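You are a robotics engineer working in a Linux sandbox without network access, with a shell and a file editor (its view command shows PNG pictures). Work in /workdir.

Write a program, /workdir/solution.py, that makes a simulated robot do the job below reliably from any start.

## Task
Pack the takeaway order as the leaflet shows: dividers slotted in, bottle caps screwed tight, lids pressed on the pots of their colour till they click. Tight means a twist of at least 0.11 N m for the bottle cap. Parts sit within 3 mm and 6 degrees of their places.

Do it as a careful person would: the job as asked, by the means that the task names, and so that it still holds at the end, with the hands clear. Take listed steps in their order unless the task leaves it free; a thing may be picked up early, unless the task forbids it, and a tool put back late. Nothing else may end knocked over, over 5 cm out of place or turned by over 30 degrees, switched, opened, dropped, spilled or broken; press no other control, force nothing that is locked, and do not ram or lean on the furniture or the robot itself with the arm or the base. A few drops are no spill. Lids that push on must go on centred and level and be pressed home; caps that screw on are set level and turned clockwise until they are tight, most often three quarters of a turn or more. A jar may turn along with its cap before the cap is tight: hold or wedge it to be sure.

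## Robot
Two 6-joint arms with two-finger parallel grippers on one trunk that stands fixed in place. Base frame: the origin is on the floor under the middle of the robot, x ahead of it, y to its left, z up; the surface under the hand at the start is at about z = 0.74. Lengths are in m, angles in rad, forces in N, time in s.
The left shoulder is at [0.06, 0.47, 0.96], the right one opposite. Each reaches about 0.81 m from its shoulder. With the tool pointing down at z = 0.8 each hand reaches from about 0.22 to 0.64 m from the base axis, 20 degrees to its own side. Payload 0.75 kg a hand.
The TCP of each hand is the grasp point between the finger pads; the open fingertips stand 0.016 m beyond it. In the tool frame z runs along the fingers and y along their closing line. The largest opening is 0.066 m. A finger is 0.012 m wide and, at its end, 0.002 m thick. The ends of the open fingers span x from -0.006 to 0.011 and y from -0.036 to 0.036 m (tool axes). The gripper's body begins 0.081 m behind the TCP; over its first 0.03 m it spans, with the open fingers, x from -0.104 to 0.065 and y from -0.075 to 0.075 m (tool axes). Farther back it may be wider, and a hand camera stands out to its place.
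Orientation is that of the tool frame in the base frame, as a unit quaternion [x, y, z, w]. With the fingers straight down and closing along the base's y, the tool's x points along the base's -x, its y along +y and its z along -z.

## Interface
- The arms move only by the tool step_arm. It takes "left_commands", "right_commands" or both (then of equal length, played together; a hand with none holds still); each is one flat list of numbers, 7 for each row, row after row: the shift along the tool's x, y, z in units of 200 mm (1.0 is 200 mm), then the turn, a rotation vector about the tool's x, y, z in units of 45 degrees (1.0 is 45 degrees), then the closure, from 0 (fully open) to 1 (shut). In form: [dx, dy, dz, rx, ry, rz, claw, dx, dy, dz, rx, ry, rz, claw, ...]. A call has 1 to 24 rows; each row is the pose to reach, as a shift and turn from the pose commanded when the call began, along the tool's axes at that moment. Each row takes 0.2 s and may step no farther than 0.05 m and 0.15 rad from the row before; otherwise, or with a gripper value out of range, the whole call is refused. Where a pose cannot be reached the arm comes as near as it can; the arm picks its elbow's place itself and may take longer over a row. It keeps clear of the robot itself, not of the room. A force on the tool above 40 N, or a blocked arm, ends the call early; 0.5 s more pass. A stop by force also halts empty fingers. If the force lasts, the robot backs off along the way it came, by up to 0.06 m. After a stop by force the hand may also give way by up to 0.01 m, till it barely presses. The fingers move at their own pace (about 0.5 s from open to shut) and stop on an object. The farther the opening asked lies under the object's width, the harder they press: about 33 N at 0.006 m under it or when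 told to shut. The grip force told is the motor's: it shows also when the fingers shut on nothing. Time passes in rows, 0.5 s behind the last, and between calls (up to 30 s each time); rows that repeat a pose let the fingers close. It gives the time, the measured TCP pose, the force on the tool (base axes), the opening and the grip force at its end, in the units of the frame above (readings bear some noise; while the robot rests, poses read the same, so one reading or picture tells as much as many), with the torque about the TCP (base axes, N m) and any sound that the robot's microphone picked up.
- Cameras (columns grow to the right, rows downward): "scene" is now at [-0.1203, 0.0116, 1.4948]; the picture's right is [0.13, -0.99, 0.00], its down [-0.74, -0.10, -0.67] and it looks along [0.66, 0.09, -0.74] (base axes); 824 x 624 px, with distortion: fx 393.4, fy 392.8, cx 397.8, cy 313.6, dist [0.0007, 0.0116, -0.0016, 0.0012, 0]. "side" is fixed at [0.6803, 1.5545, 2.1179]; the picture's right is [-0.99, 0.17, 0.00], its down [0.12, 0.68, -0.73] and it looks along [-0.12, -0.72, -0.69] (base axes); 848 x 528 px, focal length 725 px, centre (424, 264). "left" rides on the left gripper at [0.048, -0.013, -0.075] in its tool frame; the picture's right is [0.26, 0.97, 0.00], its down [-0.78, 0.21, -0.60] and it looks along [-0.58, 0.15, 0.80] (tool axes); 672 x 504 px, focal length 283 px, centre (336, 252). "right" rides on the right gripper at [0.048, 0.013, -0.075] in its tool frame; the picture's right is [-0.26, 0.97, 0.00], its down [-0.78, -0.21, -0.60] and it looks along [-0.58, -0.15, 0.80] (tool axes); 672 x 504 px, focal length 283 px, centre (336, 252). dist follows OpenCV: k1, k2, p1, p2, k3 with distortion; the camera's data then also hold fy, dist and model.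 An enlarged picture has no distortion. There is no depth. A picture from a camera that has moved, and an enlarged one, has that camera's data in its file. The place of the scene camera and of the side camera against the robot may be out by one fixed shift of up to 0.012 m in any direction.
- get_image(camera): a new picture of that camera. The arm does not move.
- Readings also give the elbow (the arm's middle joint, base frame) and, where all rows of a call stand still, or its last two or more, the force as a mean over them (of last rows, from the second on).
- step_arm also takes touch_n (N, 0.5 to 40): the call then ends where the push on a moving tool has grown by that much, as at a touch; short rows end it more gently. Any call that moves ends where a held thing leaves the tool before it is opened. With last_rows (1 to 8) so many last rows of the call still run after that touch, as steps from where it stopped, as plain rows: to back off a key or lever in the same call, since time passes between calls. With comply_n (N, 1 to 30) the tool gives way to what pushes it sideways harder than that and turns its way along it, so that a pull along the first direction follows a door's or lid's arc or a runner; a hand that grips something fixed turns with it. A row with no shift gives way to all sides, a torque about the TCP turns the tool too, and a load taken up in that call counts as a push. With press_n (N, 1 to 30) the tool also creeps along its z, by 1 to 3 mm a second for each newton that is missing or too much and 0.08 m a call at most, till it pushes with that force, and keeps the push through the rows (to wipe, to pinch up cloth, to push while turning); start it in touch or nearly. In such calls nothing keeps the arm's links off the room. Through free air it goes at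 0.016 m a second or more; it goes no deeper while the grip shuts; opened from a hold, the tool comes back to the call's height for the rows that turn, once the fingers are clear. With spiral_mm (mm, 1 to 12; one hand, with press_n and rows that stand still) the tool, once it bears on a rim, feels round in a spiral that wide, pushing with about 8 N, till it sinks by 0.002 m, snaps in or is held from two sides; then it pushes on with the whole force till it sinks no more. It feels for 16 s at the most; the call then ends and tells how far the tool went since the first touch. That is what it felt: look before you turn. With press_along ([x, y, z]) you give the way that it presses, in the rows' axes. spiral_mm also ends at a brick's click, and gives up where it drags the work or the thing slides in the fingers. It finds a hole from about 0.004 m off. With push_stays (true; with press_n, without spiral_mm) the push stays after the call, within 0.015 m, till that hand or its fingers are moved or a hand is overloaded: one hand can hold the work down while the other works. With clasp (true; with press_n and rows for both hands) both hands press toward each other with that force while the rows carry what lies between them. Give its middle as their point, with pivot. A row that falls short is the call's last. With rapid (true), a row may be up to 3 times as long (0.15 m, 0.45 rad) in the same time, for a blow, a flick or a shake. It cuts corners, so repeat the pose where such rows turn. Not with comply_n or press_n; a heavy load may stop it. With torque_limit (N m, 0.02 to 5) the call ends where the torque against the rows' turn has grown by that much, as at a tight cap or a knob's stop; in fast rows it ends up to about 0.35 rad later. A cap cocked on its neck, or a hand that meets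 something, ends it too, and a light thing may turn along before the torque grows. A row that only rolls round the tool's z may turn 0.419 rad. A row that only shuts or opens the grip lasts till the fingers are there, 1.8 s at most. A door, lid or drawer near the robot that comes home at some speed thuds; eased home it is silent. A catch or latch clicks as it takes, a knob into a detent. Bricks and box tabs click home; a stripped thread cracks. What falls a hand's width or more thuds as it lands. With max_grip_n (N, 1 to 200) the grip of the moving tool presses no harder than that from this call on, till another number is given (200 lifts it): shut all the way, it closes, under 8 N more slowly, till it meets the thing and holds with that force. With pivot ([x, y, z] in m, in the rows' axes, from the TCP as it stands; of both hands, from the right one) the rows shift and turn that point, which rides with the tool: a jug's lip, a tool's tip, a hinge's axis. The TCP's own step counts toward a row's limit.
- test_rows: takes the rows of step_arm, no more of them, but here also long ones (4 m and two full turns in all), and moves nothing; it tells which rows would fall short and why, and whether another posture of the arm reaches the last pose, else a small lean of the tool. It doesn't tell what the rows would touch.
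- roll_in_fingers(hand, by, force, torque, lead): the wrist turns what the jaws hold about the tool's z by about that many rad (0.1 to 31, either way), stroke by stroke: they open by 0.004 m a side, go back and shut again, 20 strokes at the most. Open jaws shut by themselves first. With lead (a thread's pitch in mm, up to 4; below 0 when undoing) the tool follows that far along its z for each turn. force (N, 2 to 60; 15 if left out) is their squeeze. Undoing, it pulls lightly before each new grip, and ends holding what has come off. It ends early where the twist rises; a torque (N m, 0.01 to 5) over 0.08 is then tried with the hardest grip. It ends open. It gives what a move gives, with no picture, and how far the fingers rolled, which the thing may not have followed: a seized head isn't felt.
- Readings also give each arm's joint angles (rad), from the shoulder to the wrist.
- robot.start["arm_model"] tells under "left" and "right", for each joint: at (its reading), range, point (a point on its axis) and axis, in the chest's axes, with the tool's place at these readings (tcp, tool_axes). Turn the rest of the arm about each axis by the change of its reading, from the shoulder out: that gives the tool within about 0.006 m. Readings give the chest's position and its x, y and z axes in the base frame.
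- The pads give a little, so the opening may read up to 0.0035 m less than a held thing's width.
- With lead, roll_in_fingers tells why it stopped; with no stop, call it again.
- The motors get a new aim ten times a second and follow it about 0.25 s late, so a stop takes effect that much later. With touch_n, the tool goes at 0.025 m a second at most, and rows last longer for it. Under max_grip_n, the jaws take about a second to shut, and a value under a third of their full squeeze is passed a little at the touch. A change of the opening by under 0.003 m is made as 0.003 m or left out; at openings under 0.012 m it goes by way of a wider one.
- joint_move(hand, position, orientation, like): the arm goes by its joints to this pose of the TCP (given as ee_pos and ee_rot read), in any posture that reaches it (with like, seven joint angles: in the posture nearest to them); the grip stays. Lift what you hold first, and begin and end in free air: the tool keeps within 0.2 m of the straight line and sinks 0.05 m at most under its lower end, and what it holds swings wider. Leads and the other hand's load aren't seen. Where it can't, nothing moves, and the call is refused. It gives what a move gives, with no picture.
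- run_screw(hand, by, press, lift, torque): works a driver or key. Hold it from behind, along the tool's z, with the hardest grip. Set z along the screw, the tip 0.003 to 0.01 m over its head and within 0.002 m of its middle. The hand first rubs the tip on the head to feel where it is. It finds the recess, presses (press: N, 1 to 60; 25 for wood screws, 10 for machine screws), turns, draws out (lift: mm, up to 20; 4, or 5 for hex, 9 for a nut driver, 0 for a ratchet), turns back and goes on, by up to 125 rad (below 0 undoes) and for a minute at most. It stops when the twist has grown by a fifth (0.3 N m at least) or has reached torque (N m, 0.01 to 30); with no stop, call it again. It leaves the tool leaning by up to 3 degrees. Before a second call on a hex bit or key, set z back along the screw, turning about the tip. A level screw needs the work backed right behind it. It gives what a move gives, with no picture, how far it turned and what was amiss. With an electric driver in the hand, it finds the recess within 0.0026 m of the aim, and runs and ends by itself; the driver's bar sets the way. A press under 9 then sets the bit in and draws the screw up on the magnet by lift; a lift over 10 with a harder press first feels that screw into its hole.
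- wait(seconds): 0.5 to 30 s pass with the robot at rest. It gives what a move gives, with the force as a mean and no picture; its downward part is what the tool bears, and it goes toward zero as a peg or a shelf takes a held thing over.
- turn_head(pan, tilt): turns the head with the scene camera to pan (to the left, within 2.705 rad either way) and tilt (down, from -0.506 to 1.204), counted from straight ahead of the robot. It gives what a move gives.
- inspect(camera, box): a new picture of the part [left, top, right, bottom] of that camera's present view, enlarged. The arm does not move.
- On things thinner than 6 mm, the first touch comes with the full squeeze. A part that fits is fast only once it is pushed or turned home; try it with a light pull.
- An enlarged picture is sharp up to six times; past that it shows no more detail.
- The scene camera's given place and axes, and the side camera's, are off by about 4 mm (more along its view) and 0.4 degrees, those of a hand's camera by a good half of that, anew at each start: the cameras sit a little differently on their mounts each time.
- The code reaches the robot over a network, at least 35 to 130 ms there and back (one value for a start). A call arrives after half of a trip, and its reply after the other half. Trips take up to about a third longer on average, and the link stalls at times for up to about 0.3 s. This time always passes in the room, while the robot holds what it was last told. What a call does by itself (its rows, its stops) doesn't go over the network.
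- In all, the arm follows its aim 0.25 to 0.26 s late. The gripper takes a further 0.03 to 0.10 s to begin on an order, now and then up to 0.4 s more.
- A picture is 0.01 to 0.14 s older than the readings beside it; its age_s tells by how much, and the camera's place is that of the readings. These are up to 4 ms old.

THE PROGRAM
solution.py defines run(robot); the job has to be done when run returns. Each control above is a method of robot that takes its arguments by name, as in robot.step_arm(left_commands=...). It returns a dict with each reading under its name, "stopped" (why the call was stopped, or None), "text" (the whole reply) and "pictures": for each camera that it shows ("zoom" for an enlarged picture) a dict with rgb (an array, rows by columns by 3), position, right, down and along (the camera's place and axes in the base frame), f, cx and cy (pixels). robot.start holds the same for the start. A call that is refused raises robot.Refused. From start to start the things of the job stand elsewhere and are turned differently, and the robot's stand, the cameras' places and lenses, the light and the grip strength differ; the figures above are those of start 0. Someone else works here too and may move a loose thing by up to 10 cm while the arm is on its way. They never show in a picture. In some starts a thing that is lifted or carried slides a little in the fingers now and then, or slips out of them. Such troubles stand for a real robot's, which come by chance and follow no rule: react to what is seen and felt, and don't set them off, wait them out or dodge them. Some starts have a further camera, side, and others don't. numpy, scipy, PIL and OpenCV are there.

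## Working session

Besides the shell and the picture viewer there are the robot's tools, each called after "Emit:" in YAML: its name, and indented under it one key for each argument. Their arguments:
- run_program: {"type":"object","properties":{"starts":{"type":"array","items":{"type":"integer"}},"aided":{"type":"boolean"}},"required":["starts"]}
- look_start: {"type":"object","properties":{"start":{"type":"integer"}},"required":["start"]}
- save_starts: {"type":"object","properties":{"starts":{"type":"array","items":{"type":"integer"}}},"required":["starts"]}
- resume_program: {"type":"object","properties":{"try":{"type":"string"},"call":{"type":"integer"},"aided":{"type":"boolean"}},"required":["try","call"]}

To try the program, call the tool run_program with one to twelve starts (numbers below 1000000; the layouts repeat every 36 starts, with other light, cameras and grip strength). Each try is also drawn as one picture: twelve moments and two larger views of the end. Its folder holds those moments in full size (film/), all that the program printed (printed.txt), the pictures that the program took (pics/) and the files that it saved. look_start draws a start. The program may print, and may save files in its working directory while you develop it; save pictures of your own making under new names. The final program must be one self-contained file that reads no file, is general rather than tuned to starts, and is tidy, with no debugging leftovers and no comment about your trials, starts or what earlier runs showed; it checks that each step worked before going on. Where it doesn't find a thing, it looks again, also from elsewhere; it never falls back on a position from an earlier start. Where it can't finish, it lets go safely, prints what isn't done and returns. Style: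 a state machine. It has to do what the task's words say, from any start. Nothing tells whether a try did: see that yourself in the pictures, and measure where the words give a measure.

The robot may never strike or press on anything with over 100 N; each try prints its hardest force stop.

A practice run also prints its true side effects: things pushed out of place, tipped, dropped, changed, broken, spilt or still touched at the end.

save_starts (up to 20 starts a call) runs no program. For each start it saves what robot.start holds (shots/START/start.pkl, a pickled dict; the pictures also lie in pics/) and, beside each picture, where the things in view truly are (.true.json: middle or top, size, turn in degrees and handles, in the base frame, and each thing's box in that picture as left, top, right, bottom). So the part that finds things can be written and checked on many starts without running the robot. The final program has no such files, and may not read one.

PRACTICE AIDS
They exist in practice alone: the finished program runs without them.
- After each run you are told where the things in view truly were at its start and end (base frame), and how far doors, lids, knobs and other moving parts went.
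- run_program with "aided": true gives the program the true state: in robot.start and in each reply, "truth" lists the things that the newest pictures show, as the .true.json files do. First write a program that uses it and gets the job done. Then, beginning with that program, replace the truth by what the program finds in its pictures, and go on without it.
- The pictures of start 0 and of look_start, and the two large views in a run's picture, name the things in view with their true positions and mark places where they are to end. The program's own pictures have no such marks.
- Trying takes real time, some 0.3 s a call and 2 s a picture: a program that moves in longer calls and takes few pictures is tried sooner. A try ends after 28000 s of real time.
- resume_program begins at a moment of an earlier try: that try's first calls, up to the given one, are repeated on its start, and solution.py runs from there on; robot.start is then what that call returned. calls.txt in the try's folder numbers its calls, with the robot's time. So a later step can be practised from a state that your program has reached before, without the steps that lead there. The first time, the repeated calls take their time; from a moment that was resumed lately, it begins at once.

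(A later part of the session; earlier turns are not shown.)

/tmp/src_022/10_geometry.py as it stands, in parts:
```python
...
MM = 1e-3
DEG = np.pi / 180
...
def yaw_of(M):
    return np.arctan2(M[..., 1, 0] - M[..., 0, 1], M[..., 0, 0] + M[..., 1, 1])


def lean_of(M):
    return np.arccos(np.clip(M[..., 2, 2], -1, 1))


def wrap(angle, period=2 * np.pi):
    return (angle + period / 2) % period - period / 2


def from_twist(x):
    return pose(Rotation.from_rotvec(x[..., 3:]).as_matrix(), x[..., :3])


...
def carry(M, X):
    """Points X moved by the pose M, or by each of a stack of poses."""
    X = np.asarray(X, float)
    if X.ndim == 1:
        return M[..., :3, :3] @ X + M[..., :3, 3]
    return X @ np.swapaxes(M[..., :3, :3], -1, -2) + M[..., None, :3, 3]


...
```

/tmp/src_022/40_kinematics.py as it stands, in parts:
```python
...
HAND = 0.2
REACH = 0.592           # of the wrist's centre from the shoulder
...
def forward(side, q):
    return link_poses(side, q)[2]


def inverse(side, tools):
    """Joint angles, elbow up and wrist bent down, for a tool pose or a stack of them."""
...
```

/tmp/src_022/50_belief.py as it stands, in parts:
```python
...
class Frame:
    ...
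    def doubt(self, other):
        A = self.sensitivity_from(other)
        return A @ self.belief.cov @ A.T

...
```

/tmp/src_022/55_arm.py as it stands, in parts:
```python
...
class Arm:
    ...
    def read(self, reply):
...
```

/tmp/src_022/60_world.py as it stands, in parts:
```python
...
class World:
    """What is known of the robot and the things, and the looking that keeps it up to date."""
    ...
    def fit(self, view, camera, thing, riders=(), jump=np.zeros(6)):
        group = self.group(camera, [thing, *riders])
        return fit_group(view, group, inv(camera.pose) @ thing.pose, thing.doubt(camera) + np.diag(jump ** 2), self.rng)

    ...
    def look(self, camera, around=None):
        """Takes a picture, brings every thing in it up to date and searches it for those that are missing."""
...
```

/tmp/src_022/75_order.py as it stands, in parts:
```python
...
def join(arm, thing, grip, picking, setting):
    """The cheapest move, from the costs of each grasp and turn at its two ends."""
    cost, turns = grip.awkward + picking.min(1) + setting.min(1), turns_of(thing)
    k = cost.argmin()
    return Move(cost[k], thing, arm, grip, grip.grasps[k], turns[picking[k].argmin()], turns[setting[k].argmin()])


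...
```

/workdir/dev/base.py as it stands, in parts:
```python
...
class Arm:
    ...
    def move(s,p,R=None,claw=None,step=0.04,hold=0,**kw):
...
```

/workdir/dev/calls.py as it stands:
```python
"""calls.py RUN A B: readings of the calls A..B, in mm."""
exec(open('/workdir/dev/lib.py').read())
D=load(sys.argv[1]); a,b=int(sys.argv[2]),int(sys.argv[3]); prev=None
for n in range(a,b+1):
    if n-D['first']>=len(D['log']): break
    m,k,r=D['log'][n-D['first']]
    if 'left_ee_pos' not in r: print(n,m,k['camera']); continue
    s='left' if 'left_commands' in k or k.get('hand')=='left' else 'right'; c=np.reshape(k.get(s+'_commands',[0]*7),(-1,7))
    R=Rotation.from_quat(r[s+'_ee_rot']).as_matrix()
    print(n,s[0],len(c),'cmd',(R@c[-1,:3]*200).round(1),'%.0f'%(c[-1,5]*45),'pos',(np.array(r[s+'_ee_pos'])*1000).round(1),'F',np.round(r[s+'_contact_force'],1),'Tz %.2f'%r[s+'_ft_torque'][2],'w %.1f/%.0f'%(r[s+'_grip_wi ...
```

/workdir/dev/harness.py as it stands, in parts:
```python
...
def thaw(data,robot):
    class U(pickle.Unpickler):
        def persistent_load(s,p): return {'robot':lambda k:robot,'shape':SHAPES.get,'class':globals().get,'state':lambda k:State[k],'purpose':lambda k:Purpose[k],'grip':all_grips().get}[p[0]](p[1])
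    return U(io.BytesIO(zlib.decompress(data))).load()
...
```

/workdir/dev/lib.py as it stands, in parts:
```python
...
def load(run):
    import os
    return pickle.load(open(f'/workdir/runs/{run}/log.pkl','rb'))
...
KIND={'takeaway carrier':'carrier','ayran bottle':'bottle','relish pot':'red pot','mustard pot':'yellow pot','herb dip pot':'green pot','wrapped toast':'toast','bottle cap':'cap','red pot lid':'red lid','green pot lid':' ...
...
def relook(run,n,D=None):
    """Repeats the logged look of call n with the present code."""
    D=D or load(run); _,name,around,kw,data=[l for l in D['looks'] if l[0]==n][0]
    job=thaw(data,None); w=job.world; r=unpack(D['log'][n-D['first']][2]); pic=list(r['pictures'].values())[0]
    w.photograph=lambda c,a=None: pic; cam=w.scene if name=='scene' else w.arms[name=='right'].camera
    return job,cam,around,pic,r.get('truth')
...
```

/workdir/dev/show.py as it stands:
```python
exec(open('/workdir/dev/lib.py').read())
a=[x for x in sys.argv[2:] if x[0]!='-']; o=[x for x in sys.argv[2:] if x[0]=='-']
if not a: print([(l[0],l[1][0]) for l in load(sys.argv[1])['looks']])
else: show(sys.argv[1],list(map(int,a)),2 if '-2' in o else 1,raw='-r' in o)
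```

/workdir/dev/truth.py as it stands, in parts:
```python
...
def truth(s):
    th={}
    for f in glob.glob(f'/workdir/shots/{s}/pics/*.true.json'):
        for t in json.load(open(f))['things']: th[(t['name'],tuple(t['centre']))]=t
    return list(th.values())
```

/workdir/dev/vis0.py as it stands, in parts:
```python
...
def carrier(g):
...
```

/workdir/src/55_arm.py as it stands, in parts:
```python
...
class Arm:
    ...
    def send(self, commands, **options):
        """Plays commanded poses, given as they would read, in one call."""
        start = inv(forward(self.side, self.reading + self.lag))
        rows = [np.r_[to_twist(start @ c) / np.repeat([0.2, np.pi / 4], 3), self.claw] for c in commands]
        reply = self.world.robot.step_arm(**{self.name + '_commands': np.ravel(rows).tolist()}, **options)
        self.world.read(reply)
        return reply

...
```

View /tmp/a.png

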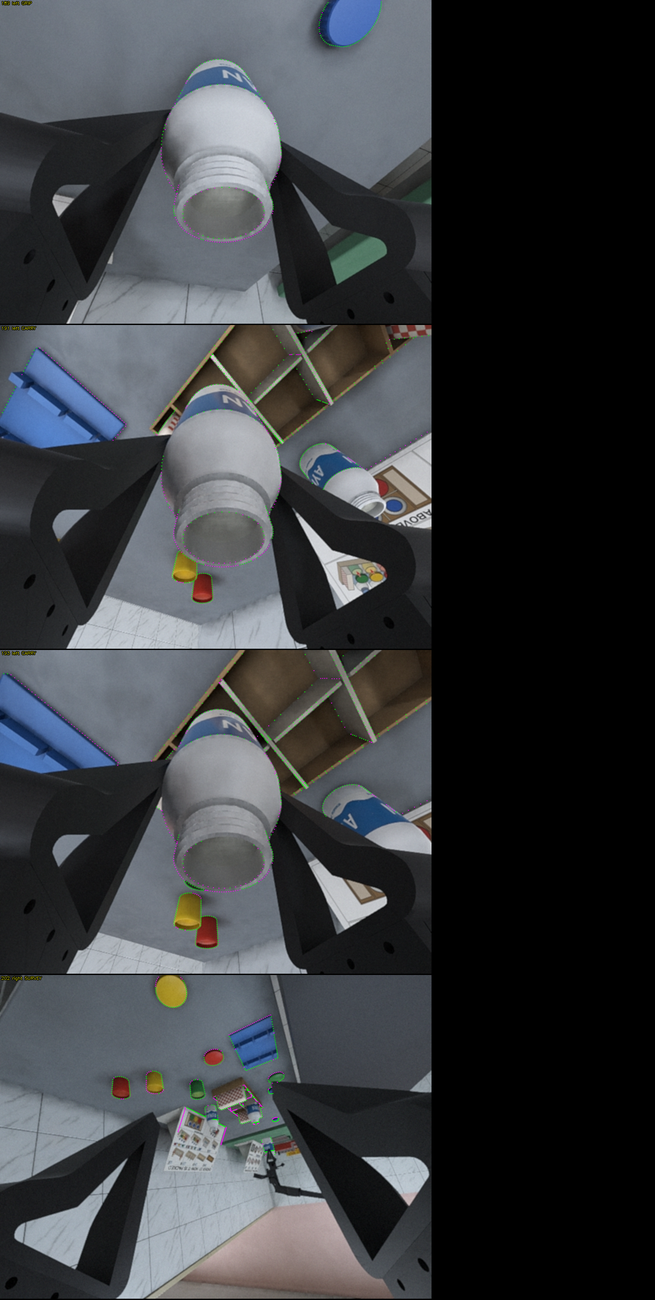

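```bash
cd /workdir; export OMP_NUM_THREADS=1 OPENBLAS_NUM_THREADS=1; tail -42 runs/022_start2/notes.txt | cut -c1-120 | grep -v "RECOVER\|ARRANGE" ; python3 - <<'EOF'
exec(open('/workdir/dev/lib.py').read())
D=load('022_start2'); print([(l[0],l[1][0]) for l in D['looks'] if l[0]>150]); print(HAND,REACH)
EOF
cat src/40_kinematics.py | sed -n 1,40p
```

```text
 116  150.4 CARRY short divider err [-0.1  1.2 48.7  0.1  0.2  0. ] fit 46/47
 143  176.3 TROUBLE
 143  176.3 SET short divider err [ 4.7 -1.2 17.8  0.1 -1.1 -0.2] fit 44/47
 153  185.0 SURVEY short divider  fit 41/47
 153  185.0 TROUBLE
 153  185.0 CHOOSE
 159  185.0 SURVEY
 159  185.0 TROUBLE
 159  185.0 CHOOSE
 165  185.0 SURVEY
 165  185.0 TROUBLE
 165  185.0 CHOOSE
 171  185.0 SURVEY
 171  185.0 TROUBLE
 171  185.0 CHOOSE
 177  185.0 SURVEY
 177  185.0 CHOOSE short divider BRING right span 0 cost 6.0 lean 4 off -15 RELAY
 183  200.8 CARRY short divider err [-1.5  1.2  9.2  0.3  0.1 -0.2] fit 44/46
 185  203.5 SET short divider err [-1.3  0.9 -0.2 -0.   0.2  0.3] fit 44/46
 187  205.7 RELEASE short divider  fit 44/46
 188  205.7 CHECK short divider err [-1.   0.6 -0.   0.1  0.4  0.2] fit 96/108
 188  205.7 CHOOSE short divider NUDGE right span 0 cost 0.7 lean 8 off -22 
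 191  211.6 TROUBLE
 191  211.6 APPROACH short divider  fit 14/72
 201  221.9 SURVEY short divider  fit 5/62
 201  221.9 CHOOSE short divider NUDGE left span 0 cost 1.4 lean 8 off 16 
 204  231.5 TROUBLE
 204  231.5 APPROACH short divider  fit 8/57
 217  241.2 SURVEY short divider  fit 13/83
[(151, 's'), (152, 'l'), (153, 'r'), (154, 's'), (155, 's'), (156, 's'), (157, 's'), (158, 'l'), (159, 'r'), (160, 's'), (161, 's'), (162, 's'), (163, 's'), (164, 'l'), (165, 'r'), (166, 's'), (167, 's'), (168, 's'), (169, 's'), (170, 'l'), (171, 'r'), (172, 's'), (173, 's'), (174, 's'), (175, 's'), (176, 'l'), (177, 'r'), (179, 'r'), (181, 's'), (182, 'l'), (183, 'r'), (188, 'r'), (191, 'r'), (196, 's'), (197, 's'), (198, 's'), (199, 's'), (200, 'l'), (201, 'r'), (204, 'l'), (209, 's'), (210, 's'), (211, 's'), (212, 's'), (213, 'l'), (214, 'r'), (215, 's'), (216, 'l'), (217, 'r'), (219, 'l')]
0.2 0.592


# -------------------------------------------------------------------------------------------------- kinematics

SIDES = {'left': 1, 'right': -1}
UPPER_ARM = np.array([0.06, 0.0, 0.3])
FOREARM = 0.3
HAND = 0.2
REACH = 0.592           # of the wrist's centre from the shoulder
OPENING = 66 * MM
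JOINT_LOW = np.array([-3.0, -1.75, 0.56, -2.9, 0.25, -2.9])
JOINT_HIGH = np.array([3.0, 1.17, 2.9, 2.9, 2.1, 2.9])
WRIST_TO_TOOL = np.array([[0, 0, 1], [0, 1, 0], [-1, 0, 0.0]])
CAMERA_MOUNTS = {'left': [0.0479, -0.0126, -0.0755, -0.5432, -0.4187, 1.2648],
                 'right': [0.0479, 0.0128, -0.0757, -0.4477, -0.5833, 1.7590]}

# One finger, from its tip's inner face outwards, and the rest of the hand, in the tool's frame.
FINGERTIP = np.array([[-1.4, 0, 16], [8.6, 0, 16], [8.6, 1.6, 16], [-1.4, 1.6, 16], [-22.1, 5.6, -42],
                      [15.6, 5.3, -42], [20.1, 27.4, -42], [-23.5, 27.4, -42]]) * MM
KNUCKLE = np.concatenate([FINGERTIP[4:], box((-28, 31), (6.5, 29), (-52, -59)), box((-24, 24), (7, 30), (-82, -83))])
PALM = (box((-30, 28), (-76, 76), (-81, -104)), box((-42, 42), (-20, 20), (-92, -106)),
        box((-26, 26), (-26, 26), (-104, -215)), box((-116, -58), (-23, 23), (-84, -142)),
        box((-60, -20), (-14, 14), (-108, -142)))
FINGER_SHAPES = {s: Shape(Body(FINGERTIP * [1, s, 1]), 'dark', ((FINGERTIP * [1, s, 1], ((-30, 20, DARK),)),))
                 for s in (1, -1)}
FINGER_BODIES = {s: Body(FINGERTIP * [1, s, 1], KNUCKLE * [1, s, 1]) for s in (1, -1)}
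LENS_HOUSING = box((-11, 11), (-11, 11), (-25, -3))
FOREARM_BODY = Body(box((-30, 200), (-22, 22), (-22, 22)), box((200, 320), (-34, 34), (-30, 30)))
PLATFORM = Body(box((-300, 177), (-625, 625), (740, 835)),
                *[rings([(70, 830), (70, 990)], 12) + [0.06, 0.47 * s, 0] for s in (1, -1)])
UPPER_ARM_BODY = Body(box((-25, 25), (-30, 30), (-30, 300)), box((-25, 90), (-40, 40), (240, 330)))


def shoulder(side):
    return np.array([0.06, 0.47 * side, 0.96])


def link_poses(side, q):
    """Poses of upper arm, forearm and tool, and the joints' axes and points on them, from the shoulder."""
    R1 = turn(2, -side * q[0]) @ turn(1, q[1])
```

```bash
cd /workdir; export OMP_NUM_THREADS=1 OPENBLAS_NUM_THREADS=1; cat > dev/track.py <<'EOF'
"""track.py RUN A B KIND: the belief about a kind of thing before each look, against the truth."""
exec(open('/workdir/dev/lib.py').read())
run=sys.argv[1]; a,b=int(sys.argv[2]),int(sys.argv[3]); kind=sys.argv[4]; D=load(run)
for l in D['looks']:
    if a<=l[0]<=b:
        job,cam,around,pic,tr=relook(run,l[0],D); w=job.world; T=[t for t in w.things if t.kind==kind]
        f=lambda t:'%s y%.1f l%.1f'%((carry(t.pose,t.shape.body.middle)/MM).round(1),yaw_of(t.pose)/DEG,lean_of(t.pose)/DEG)
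        before=[f(t) for t in T]; w.look(cam,around)
        print(l[0],cam.name[0],job.state.name,' | '.join('%s -> %s %s'%(x,f(t),'%d/%d'%(t.fit.matched,t.fit.expected)) for x,t in zip(before,T) if t.fit),'TRUE',*['%s y%.0f t%.0f'%((np.array(t['centre'])*1000).round(),t['yaw'],t['tilt']) for t in tr or [] if KIND.get(t['name'],t['name'])==kind])
EOF
python3 dev/track.py 022_start2 78 155 carrier; python3 dev/calls.py 022_start2 88 99 | cut -c1-120;  python3 dev/track.py 022_start2 186 204 "short divider"
```

```text
78 l CARRY [398.1  95.1 757. ] y-27.9 l0.0 -> [398.6  95.  756.9] y-27.9 l0.0 211/214 TRUE [397.  95. 757.] y152 t0
79 r CARRY [398.6  95.  756.9] y-27.9 l0.0 -> [398.7  94.9 756.9] y-27.9 l0.0 144/144 TRUE [397.  95. 757.] y152 t0
93 s SET [398.7  94.9 756.9] y-27.9 l0.0 -> [400.6 100.6 756.9] y-28.7 l0.0 159/164 TRUE [400. 101. 757.] y151 t0
94 l SET [400.6 100.6 756.9] y-28.7 l0.0 -> [400.9 100.9 756.9] y-28.7 l0.0 203/206 TRUE [400. 101. 757.] y151 t0
95 r SET [400.9 100.9 756.9] y-28.7 l0.0 -> [401.1 101.  756.9] y-28.7 l0.0 82/83 TRUE [400. 101. 757.] y151 t0
97 s SET [401.1 101.  756.9] y-28.7 l0.0 -> [345.2  80.9 757.1] y-25.1 l0.0 130/220 TRUE [379.  64. 757.] y155 t0
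98 l SET [345.2  80.9 757.1] y-25.1 l0.0 -> [343.8  78.9 757.4] y-24.8 l0.1 130/183 TRUE [378.  61. 757.] y155 t0
99 r SET [343.8  78.9 757.4] y-24.8 l0.1 -> [344.3  79.3 757.4] y-24.8 l0.1 60/72 TRUE [378.  61. 757.] y155 t0
104 s SURVEY [344.3  79.3 757.4] y-24.8 l0.1 -> [332.8  55.1 757.3] y-21.6 l0.1 276/278 TRUE [367.  41. 757.] y158 t0
105 s SURVEY [332.8  55.1 757.3] y-21.6 l0.1 -> [331.6  55.2 757.4] y-21.5 l0.1 195/257 TRUE [367.  41. 757.] y158 t0
106 s SURVEY  TRUE [367.  41. 757.] y158 t0
107 s SURVEY [331.6  55.2 757.4] y-21.5 l0.1 -> [331.5  55.1 757.4] y-21.5 l0.1 14/32 TRUE [367.  41. 757.] y158 t0
108 l SURVEY [331.5  55.1 757.4] y-21.5 l0.1 -> [331.6  54.9 757.4] y-21.5 l0.1 131/179 TRUE [367.  41. 757.] y158 t0
109 r SURVEY  TRUE [367.  41. 757.] y158 t0
112 r CARRY [331.7  54.9 757.3] y-21.5 l0.1 -> [331.8  54.9 757.3] y-21.5 l0.1 119/176 TRUE [367.  41. 757.] y158 t0
114 s CARRY [331.8  54.9 757.3] y-21.5 l0.1 -> [331.6  55.  757.3] y-21.5 l0.1 107/135 TRUE [367.  41. 757.] y158 t0
115 l CARRY [331.6  55.  757.3] y-21.5 l0.1 -> [331.9  54.9 757.3] y-21.5 l0.1 113/168 TRUE [367.  41. 757.] y158 t0
116 r CARRY [331.9  54.9 757.3] y-21.5 l0.1 -> [331.6  54.8 757.3] y-21.5 l0.1 89/142 TRUE [367.  41. 757.] y158 t0
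133 s SET [331.6  54.8 757.3] y-21.5 l0.1 -> [331.1  57.3 757.3] y-21.8 l0.1 92/118 TRUE [367.  43. 757.] y158 t0
134 l SET [331.1  57.3 757.3] y-21.8 l0.1 -> [331.5  57.5 757.3] y-21.7 l0.1 110/160 TRUE [367.  43. 757.] y158 t0
135 r SET [331.5  57.5 757.3] y-21.7 l0.1 -> [331.4  57.7 757.3] y-21.7 l0.1 63/95 TRUE [367.  43. 757.] y158 t0
137 s SET [331.4  57.7 757.3] y-21.7 l0.1 -> [329.8  55.2 757.3] y-21.5 l0.1 94/119 TRUE [366.  41. 757.] y159 t0
138 l SET [329.8  55.2 757.3] y-21.5 l0.1 -> [329.9  55.1 757.3] y-21.5 l0.1 108/159 TRUE [366.  41. 757.] y159 t0
139 r SET [329.9  55.1 757.3] y-21.5 l0.1 -> [329.9  55.2 757.3] y-21.5 l0.1 63/97 TRUE [366.  40. 757.] y159 t0
148 s SURVEY [329.9  55.2 757.3] y-21.5 l0.1 -> [330.   57.4 757.3] y-21.3 l0.1 200/255 TRUE [367.  43. 757.] y159 t0
149 s SURVEY [330.   57.4 757.3] y-21.3 l0.1 -> [330.2  57.3 757.4] y-21.3 l0.1 193/255 TRUE [367.  43. 757.] y159 t0
150 s SURVEY  TRUE [367.  43. 757.] y159 t0
151 s SURVEY [330.3  57.3 757.4] y-21.3 l0.1 -> [330.2  57.3 757.4] y-21.3 l0.1 16/34 TRUE [367.  43. 757.] y159 t0
152 l SURVEY [330.2  57.3 757.4] y-21.3 l0.1 -> [330.2  57.2 757.4] y-21.3 l0.1 130/179 TRUE [367.  43. 757.] y159 t0
153 r SURVEY  TRUE [367.  43. 757.] y159 t0
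154 s SURVEY [330.2  57.2 757.3] y-21.3 l0.1 -> [330.2  57.2 757.3] y-21.3 l0.1 198/255 TRUE [367.  43. 757.] y159 t0
155 s SURVEY [330.2  57.2 757.3] y-21.3 l0.1 -> [330.3  57.3 757.4] y-21.3 l0.1 193/255 TRUE [367.  43. 757.] y159 t0
88 r 1 cmd [-2.5 -1.4 -4.5] 0 pos [364.1  98.7 797.4] F [ -6.9 -13.5  17.4] Tz 0.00 w 2.1/33   
89 r 1 cmd [ 1.  -0.7 -3.5] -0 pos [363.9  98.5 796.8] F [-4.2 -7.8 18.9] Tz -0.03 w 2.1/34   
90 r 1 cmd [-1.9 -0.6 -3.8] 0 pos [364.   98.3 796.3] F [ -6.7 -14.   20.9] Tz 0.04 w 2.1/33   
91 r 1 cmd [-0.6 -1.2 -3.6] -0 pos [364.3  99.1 796.1] F [ 0.9  0.9 22.9] Tz 0.02 w 2.1/33   
92 r 5 cmd [-0.8 -1.4 -8.5] -0 pos [364.8 100.2 796. ] F [-10. -20.  27.] Tz 0.01 w 2.1/33   
93 inspect scene
94 inspect left
95 get_image right
96 r 4 cmd [-5.8 -8.3 47.9] 2 pos [349.   65.6 794.4] F [ 7.4 13.1  3.6] Tz 0.05 w 2.1/33   
97 inspect scene
98 inspect left
99 get_image right
188 r CHECK [ 408.5 -299.9  758.8] y30.3 l0.2 -> [ 409.  -299.9  759. ] y30.2 l0.4 96/108 TRUE [ 408. -299.  759.] y-150 t0 [397.  31. 762.] y-111 t0
191 r APPROACH [364.3  41.1 764.1] y66.0 l2.9 -> [364.4  41.1 764. ] y66.0 l2.9 14/72 TRUE [ 408. -299.  759.] y-150 t0 [397.  31. 762.] y-111 t0
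196 s SURVEY [364.4  41.1 764. ] y66.0 l2.9 -> [363.9  41.1 764. ] y66.0 l2.9 37/105 | [ 409.  -299.9  759. ] y30.2 l0.4 -> [ 409.  -300.   758.7] y30.2 l0.2 98/117 TRUE [ 408. -299.  759.] y-150 t0 [397.  31. 762.] y-111 t0
197 s SURVEY [363.9  41.1 764. ] y66.0 l2.9 -> [364.2  41.1 764.1] y66.0 l2.9 13/96 | [ 409.  -300.   758.7] y30.2 l0.2 -> [ 409.  -300.   758.5] y30.2 l0.2 19/32 TRUE [ 408. -299.  759.] y-150 t0 [397.  31. 762.] y-111 t0
198 s SURVEY [ 409.  -300.   758.5] y30.2 l0.2 -> [ 409.  -300.   758.6] y30.2 l0.2 90/117 TRUE [ 408. -299.  759.] y-150 t0 [397.  31. 762.] y-111 t0
199 s SURVEY  TRUE [ 408. -299.  759.] y-150 t0 [397.  31. 762.] y-111 t0
200 l SURVEY [364.2  41.2 764.1] y66.0 l2.9 -> [364.1  40.9 764.3] y66.4 l3.4 53/75 TRUE [ 408. -299.  759.] y-150 t0 [397.  31. 762.] y-111 t0
201 r SURVEY [364.1  40.9 764.3] y66.4 l3.4 -> [364.1  40.8 764.3] y66.4 l3.4 5/62 | [ 409.  -300.1  758.6] y30.2 l0.2 -> [ 409.  -300.   758.7] y30.2 l0.2 101/117 TRUE [ 408. -299.  759.] y-150 t0 [397.  31. 762.] y-111 t0
204 l APPROACH [364.1  40.8 764.3] y66.4 l3.4 -> [364.2  40.9 764.3] y66.4 l3.4 8/57 TRUE [ 408. -299.  759.] y-150 t0 [397.  31. 762.] y-111 t0
```

```bash
cd /workdir; export OMP_NUM_THREADS=1 OPENBLAS_NUM_THREADS=1; python3 dev/show.py 022_start2 97 104 105 114
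```

```text
97 carr:130/220 lonr:0/40 shor:40/47 bote:140/158 bote:21/21 bote:68/74 toat:118/130 capp:21/21 missing []
104 carr:276/278 rack:89/90 lonr:98/135 shor:15/97 shor:51/76 bote:108/115 bote:113/119 bote:111/117 redt:28/28 yelt:24/26 gret:29/29 redd:26/27 yeld:29/29 gred:25/25 toat:55/55 toat:50/51 capp:22/24 capp:24/24 capp:15/16 missing []
105 carr:195/257 rack:80/80 lonr:87/137 shor:11/98 bote:149/159 bote:165/177 bote:161/171 redt:43/43 yelt:63/63 gret:68/68 redd:57/63 toat:124/128 toat:29/29 capp:27/27 capp:34/34 capp:28/28 missing []
114 carr:107/135 rack:33/39 lonr:19/62 shor:0/23 shor:37/48 bote:54/54 bote:36/37 gret:21/21 toat:126/130 missing []
```

View /tmp/a.png

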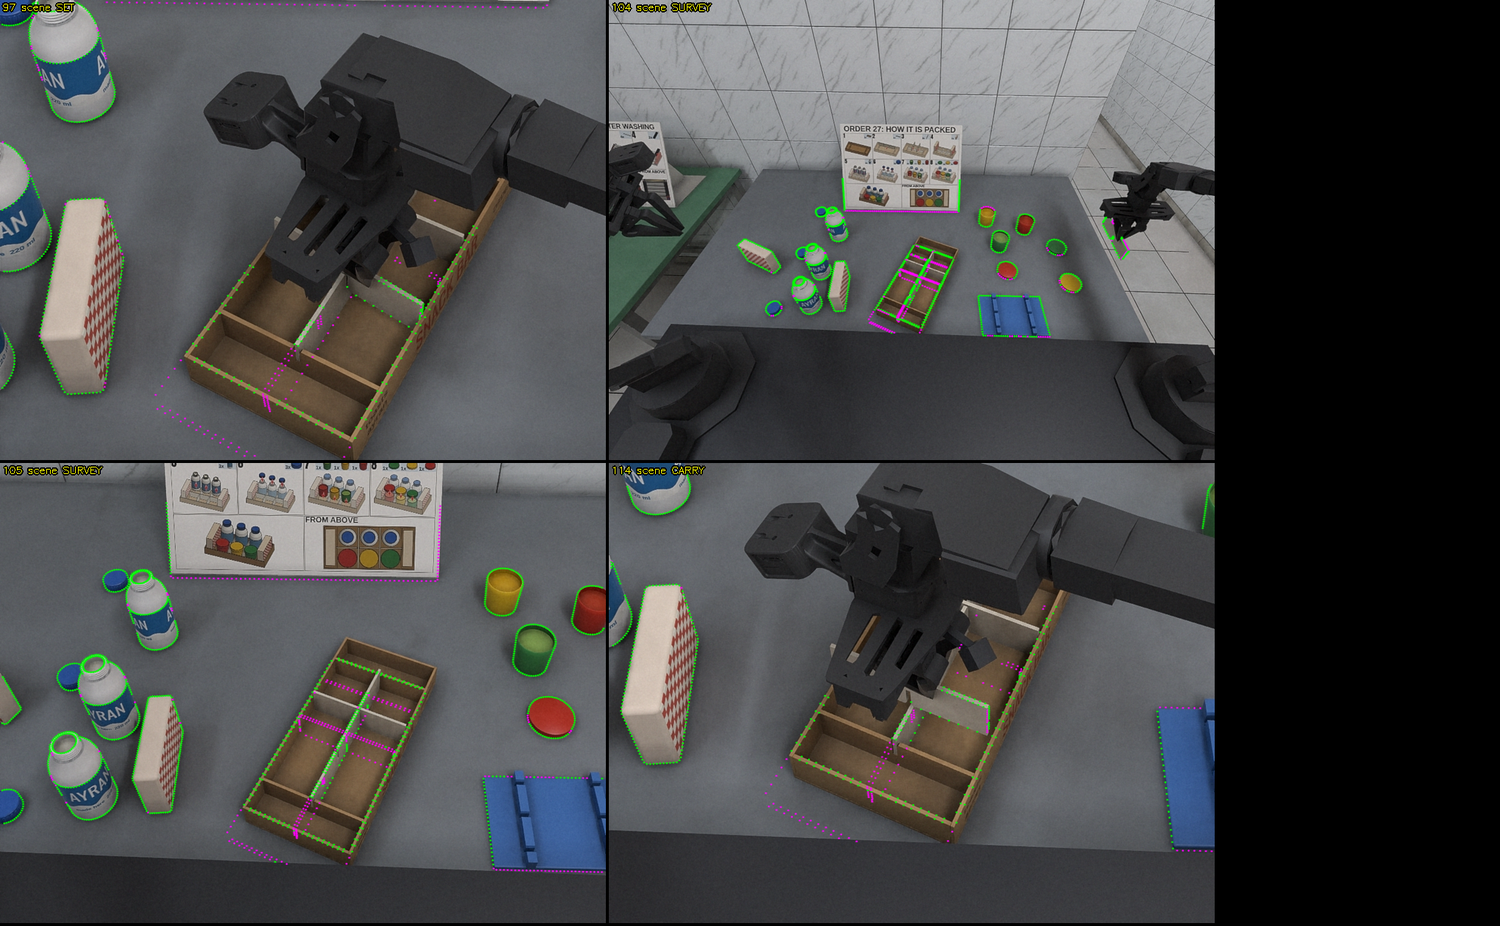

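```bash
cd /workdir; export OMP_NUM_THREADS=1 OPENBLAS_NUM_THREADS=1; cat > /tmp/d2.py <<'EOF'
exec(open('/workdir/dev/lib.py').read())
D=load('022_start2')
_fit=World.fit
def fit(s,view,cam,t,*a):
    f=_fit(s,view,cam,t,*a)
    if t.kind=='carrier' and f: print('  fit at',(t.position/MM).round(),'%.1f'%(yaw_of(t.pose)/DEG),'sig',(np.sqrt(np.diag(t.doubt(cam)))/np.repeat([MM,DEG],3)).round(1),'tw',(f.twist/np.repeat([MM,DEG],3)).round(1),f.matched,f.expected,'sur %.0f'%f.surprise,f.good)
    return f
World.fit=fit
for n in (97,104):
    job,cam,around,pic,tr=relook('022_start2',n,D); w=job.world; print(n); w.look(cam,around); print((w.carrier.position/MM).round())
EOF
python3 /tmp/d2.py
```

```text
97
  fit at [401. 101. 740.] -28.7 sig [1.5 1.5 0.3 0.1 0.1 0.7] tw [-2.8  1.   0.  -0.  -0.   3.5] 51 138 sur 28 False
  fit at [401. 101. 740.] -28.7 sig [1.5 1.5 0.3 0.1 0.1 0.7] tw [-2.3 -7.8  0.  -0.  -0.   3.5] 59 145 sur 9 False
  fit at [401. 101. 740.] -28.7 sig [7.8 7.8 0.5 0.3 0.3 6. ] tw [  0.1 -30.5   0.3  -0.1  -0.8   3.6] 93 206 sur 22 False
  fit at [230.  90. 740.] -1.7 sig [7.8 7.8 0.5 0.3 0.3 6. ] tw [ 1.1 -1.5  0.2  0.1 -0.1  0.6] 19 266 sur 0 False
  fit at [320.  90. 740.] -19.7 sig [7.8 7.8 0.5 0.3 0.3 6. ] tw [26.9 -0.   0.2  0.1  0.1 -5.4] 130 220 sur 13 True
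  fit at [240. 120. 740.] -19.7 sig [7.8 7.8 0.5 0.3 0.3 6. ] tw [19.3  7.6  0.1  0.1 -0.1 -5.5] 137 263 sur 8 False
  fit at [250. 100. 740.] -10.7 sig [7.8 7.8 0.5 0.3 0.3 6. ] tw [  6.7  22.3   0.1   0.1  -0.1 -14.5] 137 263 sur 15 False
  fit at [270.  70. 740.] -1.7 sig [7.8 7.8 0.5 0.3 0.3 6. ] tw [ 0.  -0.4 -0.  -0.1  0.1  1. ] 21 268 sur 0 False
  fit at [345.  81. 740.] -25.1 sig [7.8 7.8 0.5 0.3 0.3 6. ] tw [ 0.   0.   0.2  0.1  0.1 -0. ] 130 220 sur 0 True
[345.  81. 740.]
104
  fit at [344.  79. 740.] -24.8 sig [7.  7.  0.4 0.1 0.1 6. ] tw [ 37.9 -25.3   0.   -0.   -0.    3.2] 276 278 sur 42 False
[333.  55. 740.]
```

```bash
cd /workdir; export OMP_NUM_THREADS=1 OPENBLAS_NUM_THREADS=1; cat > /tmp/d3.py <<'EOF'
exec(open('/workdir/dev/lib.py').read())
out={}
for run in ('022_start10','022_start11','022_start12','021_start0','021_start7'):
    D=load(run); M=D['marks']
    for (n,st,d1),(n2,_,d2) in zip(M,M[1:]):
        if st not in('SET','GRIP','RELEASE'): continue
        j1,j2=thaw(d1,None),thaw(d2,None); a1,a2=j1.move.arm,j2.move.arm
        c=forward(a1.side,a1.reading+a1.lag); ok=True
        for m,k,r in D['log'][n+1:n2+1]:
            if a1.name+'_commands' in k:
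                c=c@from_twist(np.reshape(k[a1.name+'_commands'],(-1,7))[-1,:6]*np.repeat([.2,np.pi/4],3)); ok&=not r['stopped']
        if ok: out.setdefault((st,j1.move.thing.kind.split()[-1]),[]).append(wrap(inverse(a1.side,c)-a2.reading-a2.lag)*1e3)
for k,v in sorted(out.items()): v=np.array(v); print(k,len(v),'mean',v.mean(0).round(1),'p90',np.percentile(np.abs(v),90,axis=0).round(1),'max',np.abs(v).max(0).round(1))
EOF
python3 /tmp/d3.py
```

```text
('GRIP', 'bottle') 29 mean [-0.6 -0.3  2.3 -1.1 -4.8 -0.2] p90 [2.4 7.4 7.8 4.5 8.4 6.1] max [ 13.1  64.3  43.8   8.7 122.2  29.9]
('GRIP', 'cap') 15 mean [-0.5  1.8  1.8 -0.1 -0.6 -2. ] p90 [3.  7.1 6.2 4.  4.4 5.5] max [ 3.3 10.1  7.2  5.7  6.1  6.4]
('GRIP', 'divider') 17 mean [-0.7  0.9  0.4  1.1  0.3 -1.4] p90 [2.7 7.2 6.4 8.  6.8 6.6] max [ 3.4  7.9  7.1 13.2  8.9 10. ]
('GRIP', 'lid') 18 mean [-1.2 -0.6  1.7  2.8  0.5 -2.9] p90 [ 3.4  6.4  7.6  4.7 10.1  7.1] max [ 5.4  7.7 11.1 24.2 12.4 21.3]
('GRIP', 'pot') 22 mean [-0.5 -3.2 -0.6 -0.3  0.8  0.2] p90 [1.8 8.4 5.8 7.3 8.8 9.1] max [ 2.9 17.2 15.3 17.8  9.6 22.3]
('GRIP', 'toast') 16 mean [-0.3 -2.5  0.7  1.   0.7 -2.8] p90 [2.4 8.4 5.5 4.6 7.3 8.4] max [2.5 9.5 7.9 5.4 8.4 9.4]
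('RELEASE', 'bottle') 29 mean [ 0.5  2.3 -2.8  0.1  1.3  0.3] p90 [ 2.1  8.  12.2  5.7  9.8  4.3] max [ 4.  12.8 20.1  7.1 14.9  6.3]
('RELEASE', 'cap') 75 mean [-0.1 -1.8 -5.4  0.4  2.6 -0.4] p90 [ 0.9  8.4 13.1  4.4  9.2  5. ] max [ 5.7 11.8 28.5  8.9 15.2  7.8]
('RELEASE', 'divider') 16 mean [-0.3 -3.7  0.9  0.3 -1.  -0.3] p90 [2.  6.2 5.7 4.6 5.7 5.7] max [ 2.2  8.2  6.4  6.8  6.2 11.1]
('RELEASE', 'lid') 32 mean [ 0.  -2.4 -2.3  0.1  1.7 -0.5] p90 [0.6 6.9 8.1 2.5 6.3 3. ] max [ 2.4  9.9 13.1  5.9 13.4  5.7]
('RELEASE', 'pot') 22 mean [ 0.  -1.1 -0.4  0.9 -0.5 -1. ] p90 [0.8 5.5 9.4 4.4 6.4 3.9] max [ 2.   9.3 12.3  7.3  9.4  7. ]
('RELEASE', 'toast') 16 mean [ 0.   0.4 -1.7 -0.1  0.3  0.3] p90 [1.1 4.4 8.3 4.1 6.7 3.6] max [1.2 6.1 9.3 5.3 7.  7.7]
('SET', 'bottle') 29 mean [-0.  -1.9 -1.2  1.6  0.7 -0.3] p90 [1.7 8.7 9.9 5.2 9.9 6. ] max [ 2.9 12.3 15.6  9.4 13.5  9.9]
('SET', 'cap') 15 mean [-0.2  2.   3.5  0.3  1.4  0.4] p90 [1.2 5.  8.2 2.8 5.9 3.4] max [ 1.3  8.9 16.8  3.8  9.6  7.4]
('SET', 'divider') 17 mean [-0.8  1.4  0.7  0.3 -1.2 -0.2] p90 [3.2 5.8 7.5 5.6 7.  5.6] max [3.6 8.  8.1 8.2 8.4 6.8]
('SET', 'lid') 18 mean [ 0.2 -0.7  0.5  0.3 -0.2  1.7] p90 [1.3 2.6 3.3 4.3 6.  6.2] max [ 3.4  3.3  5.   6.2 13.   9.1]
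('SET', 'pot') 22 mean [ 0.3 -0.3 -0.4 -0.2  0.5  0.6] p90 [1.8 4.3 6.4 6.1 8.3 5. ] max [ 3.5  6.2 10.8 10.4 10.1  8.3]
('SET', 'toast') 16 mean [ 0.2 -1.1  1.4 -0.4 -0.4 -0.1] p90 [2.  7.2 9.7 2.1 5.6 3.9] max [ 2.5  8.8 13.8  3.1  7.2  6.1]
```

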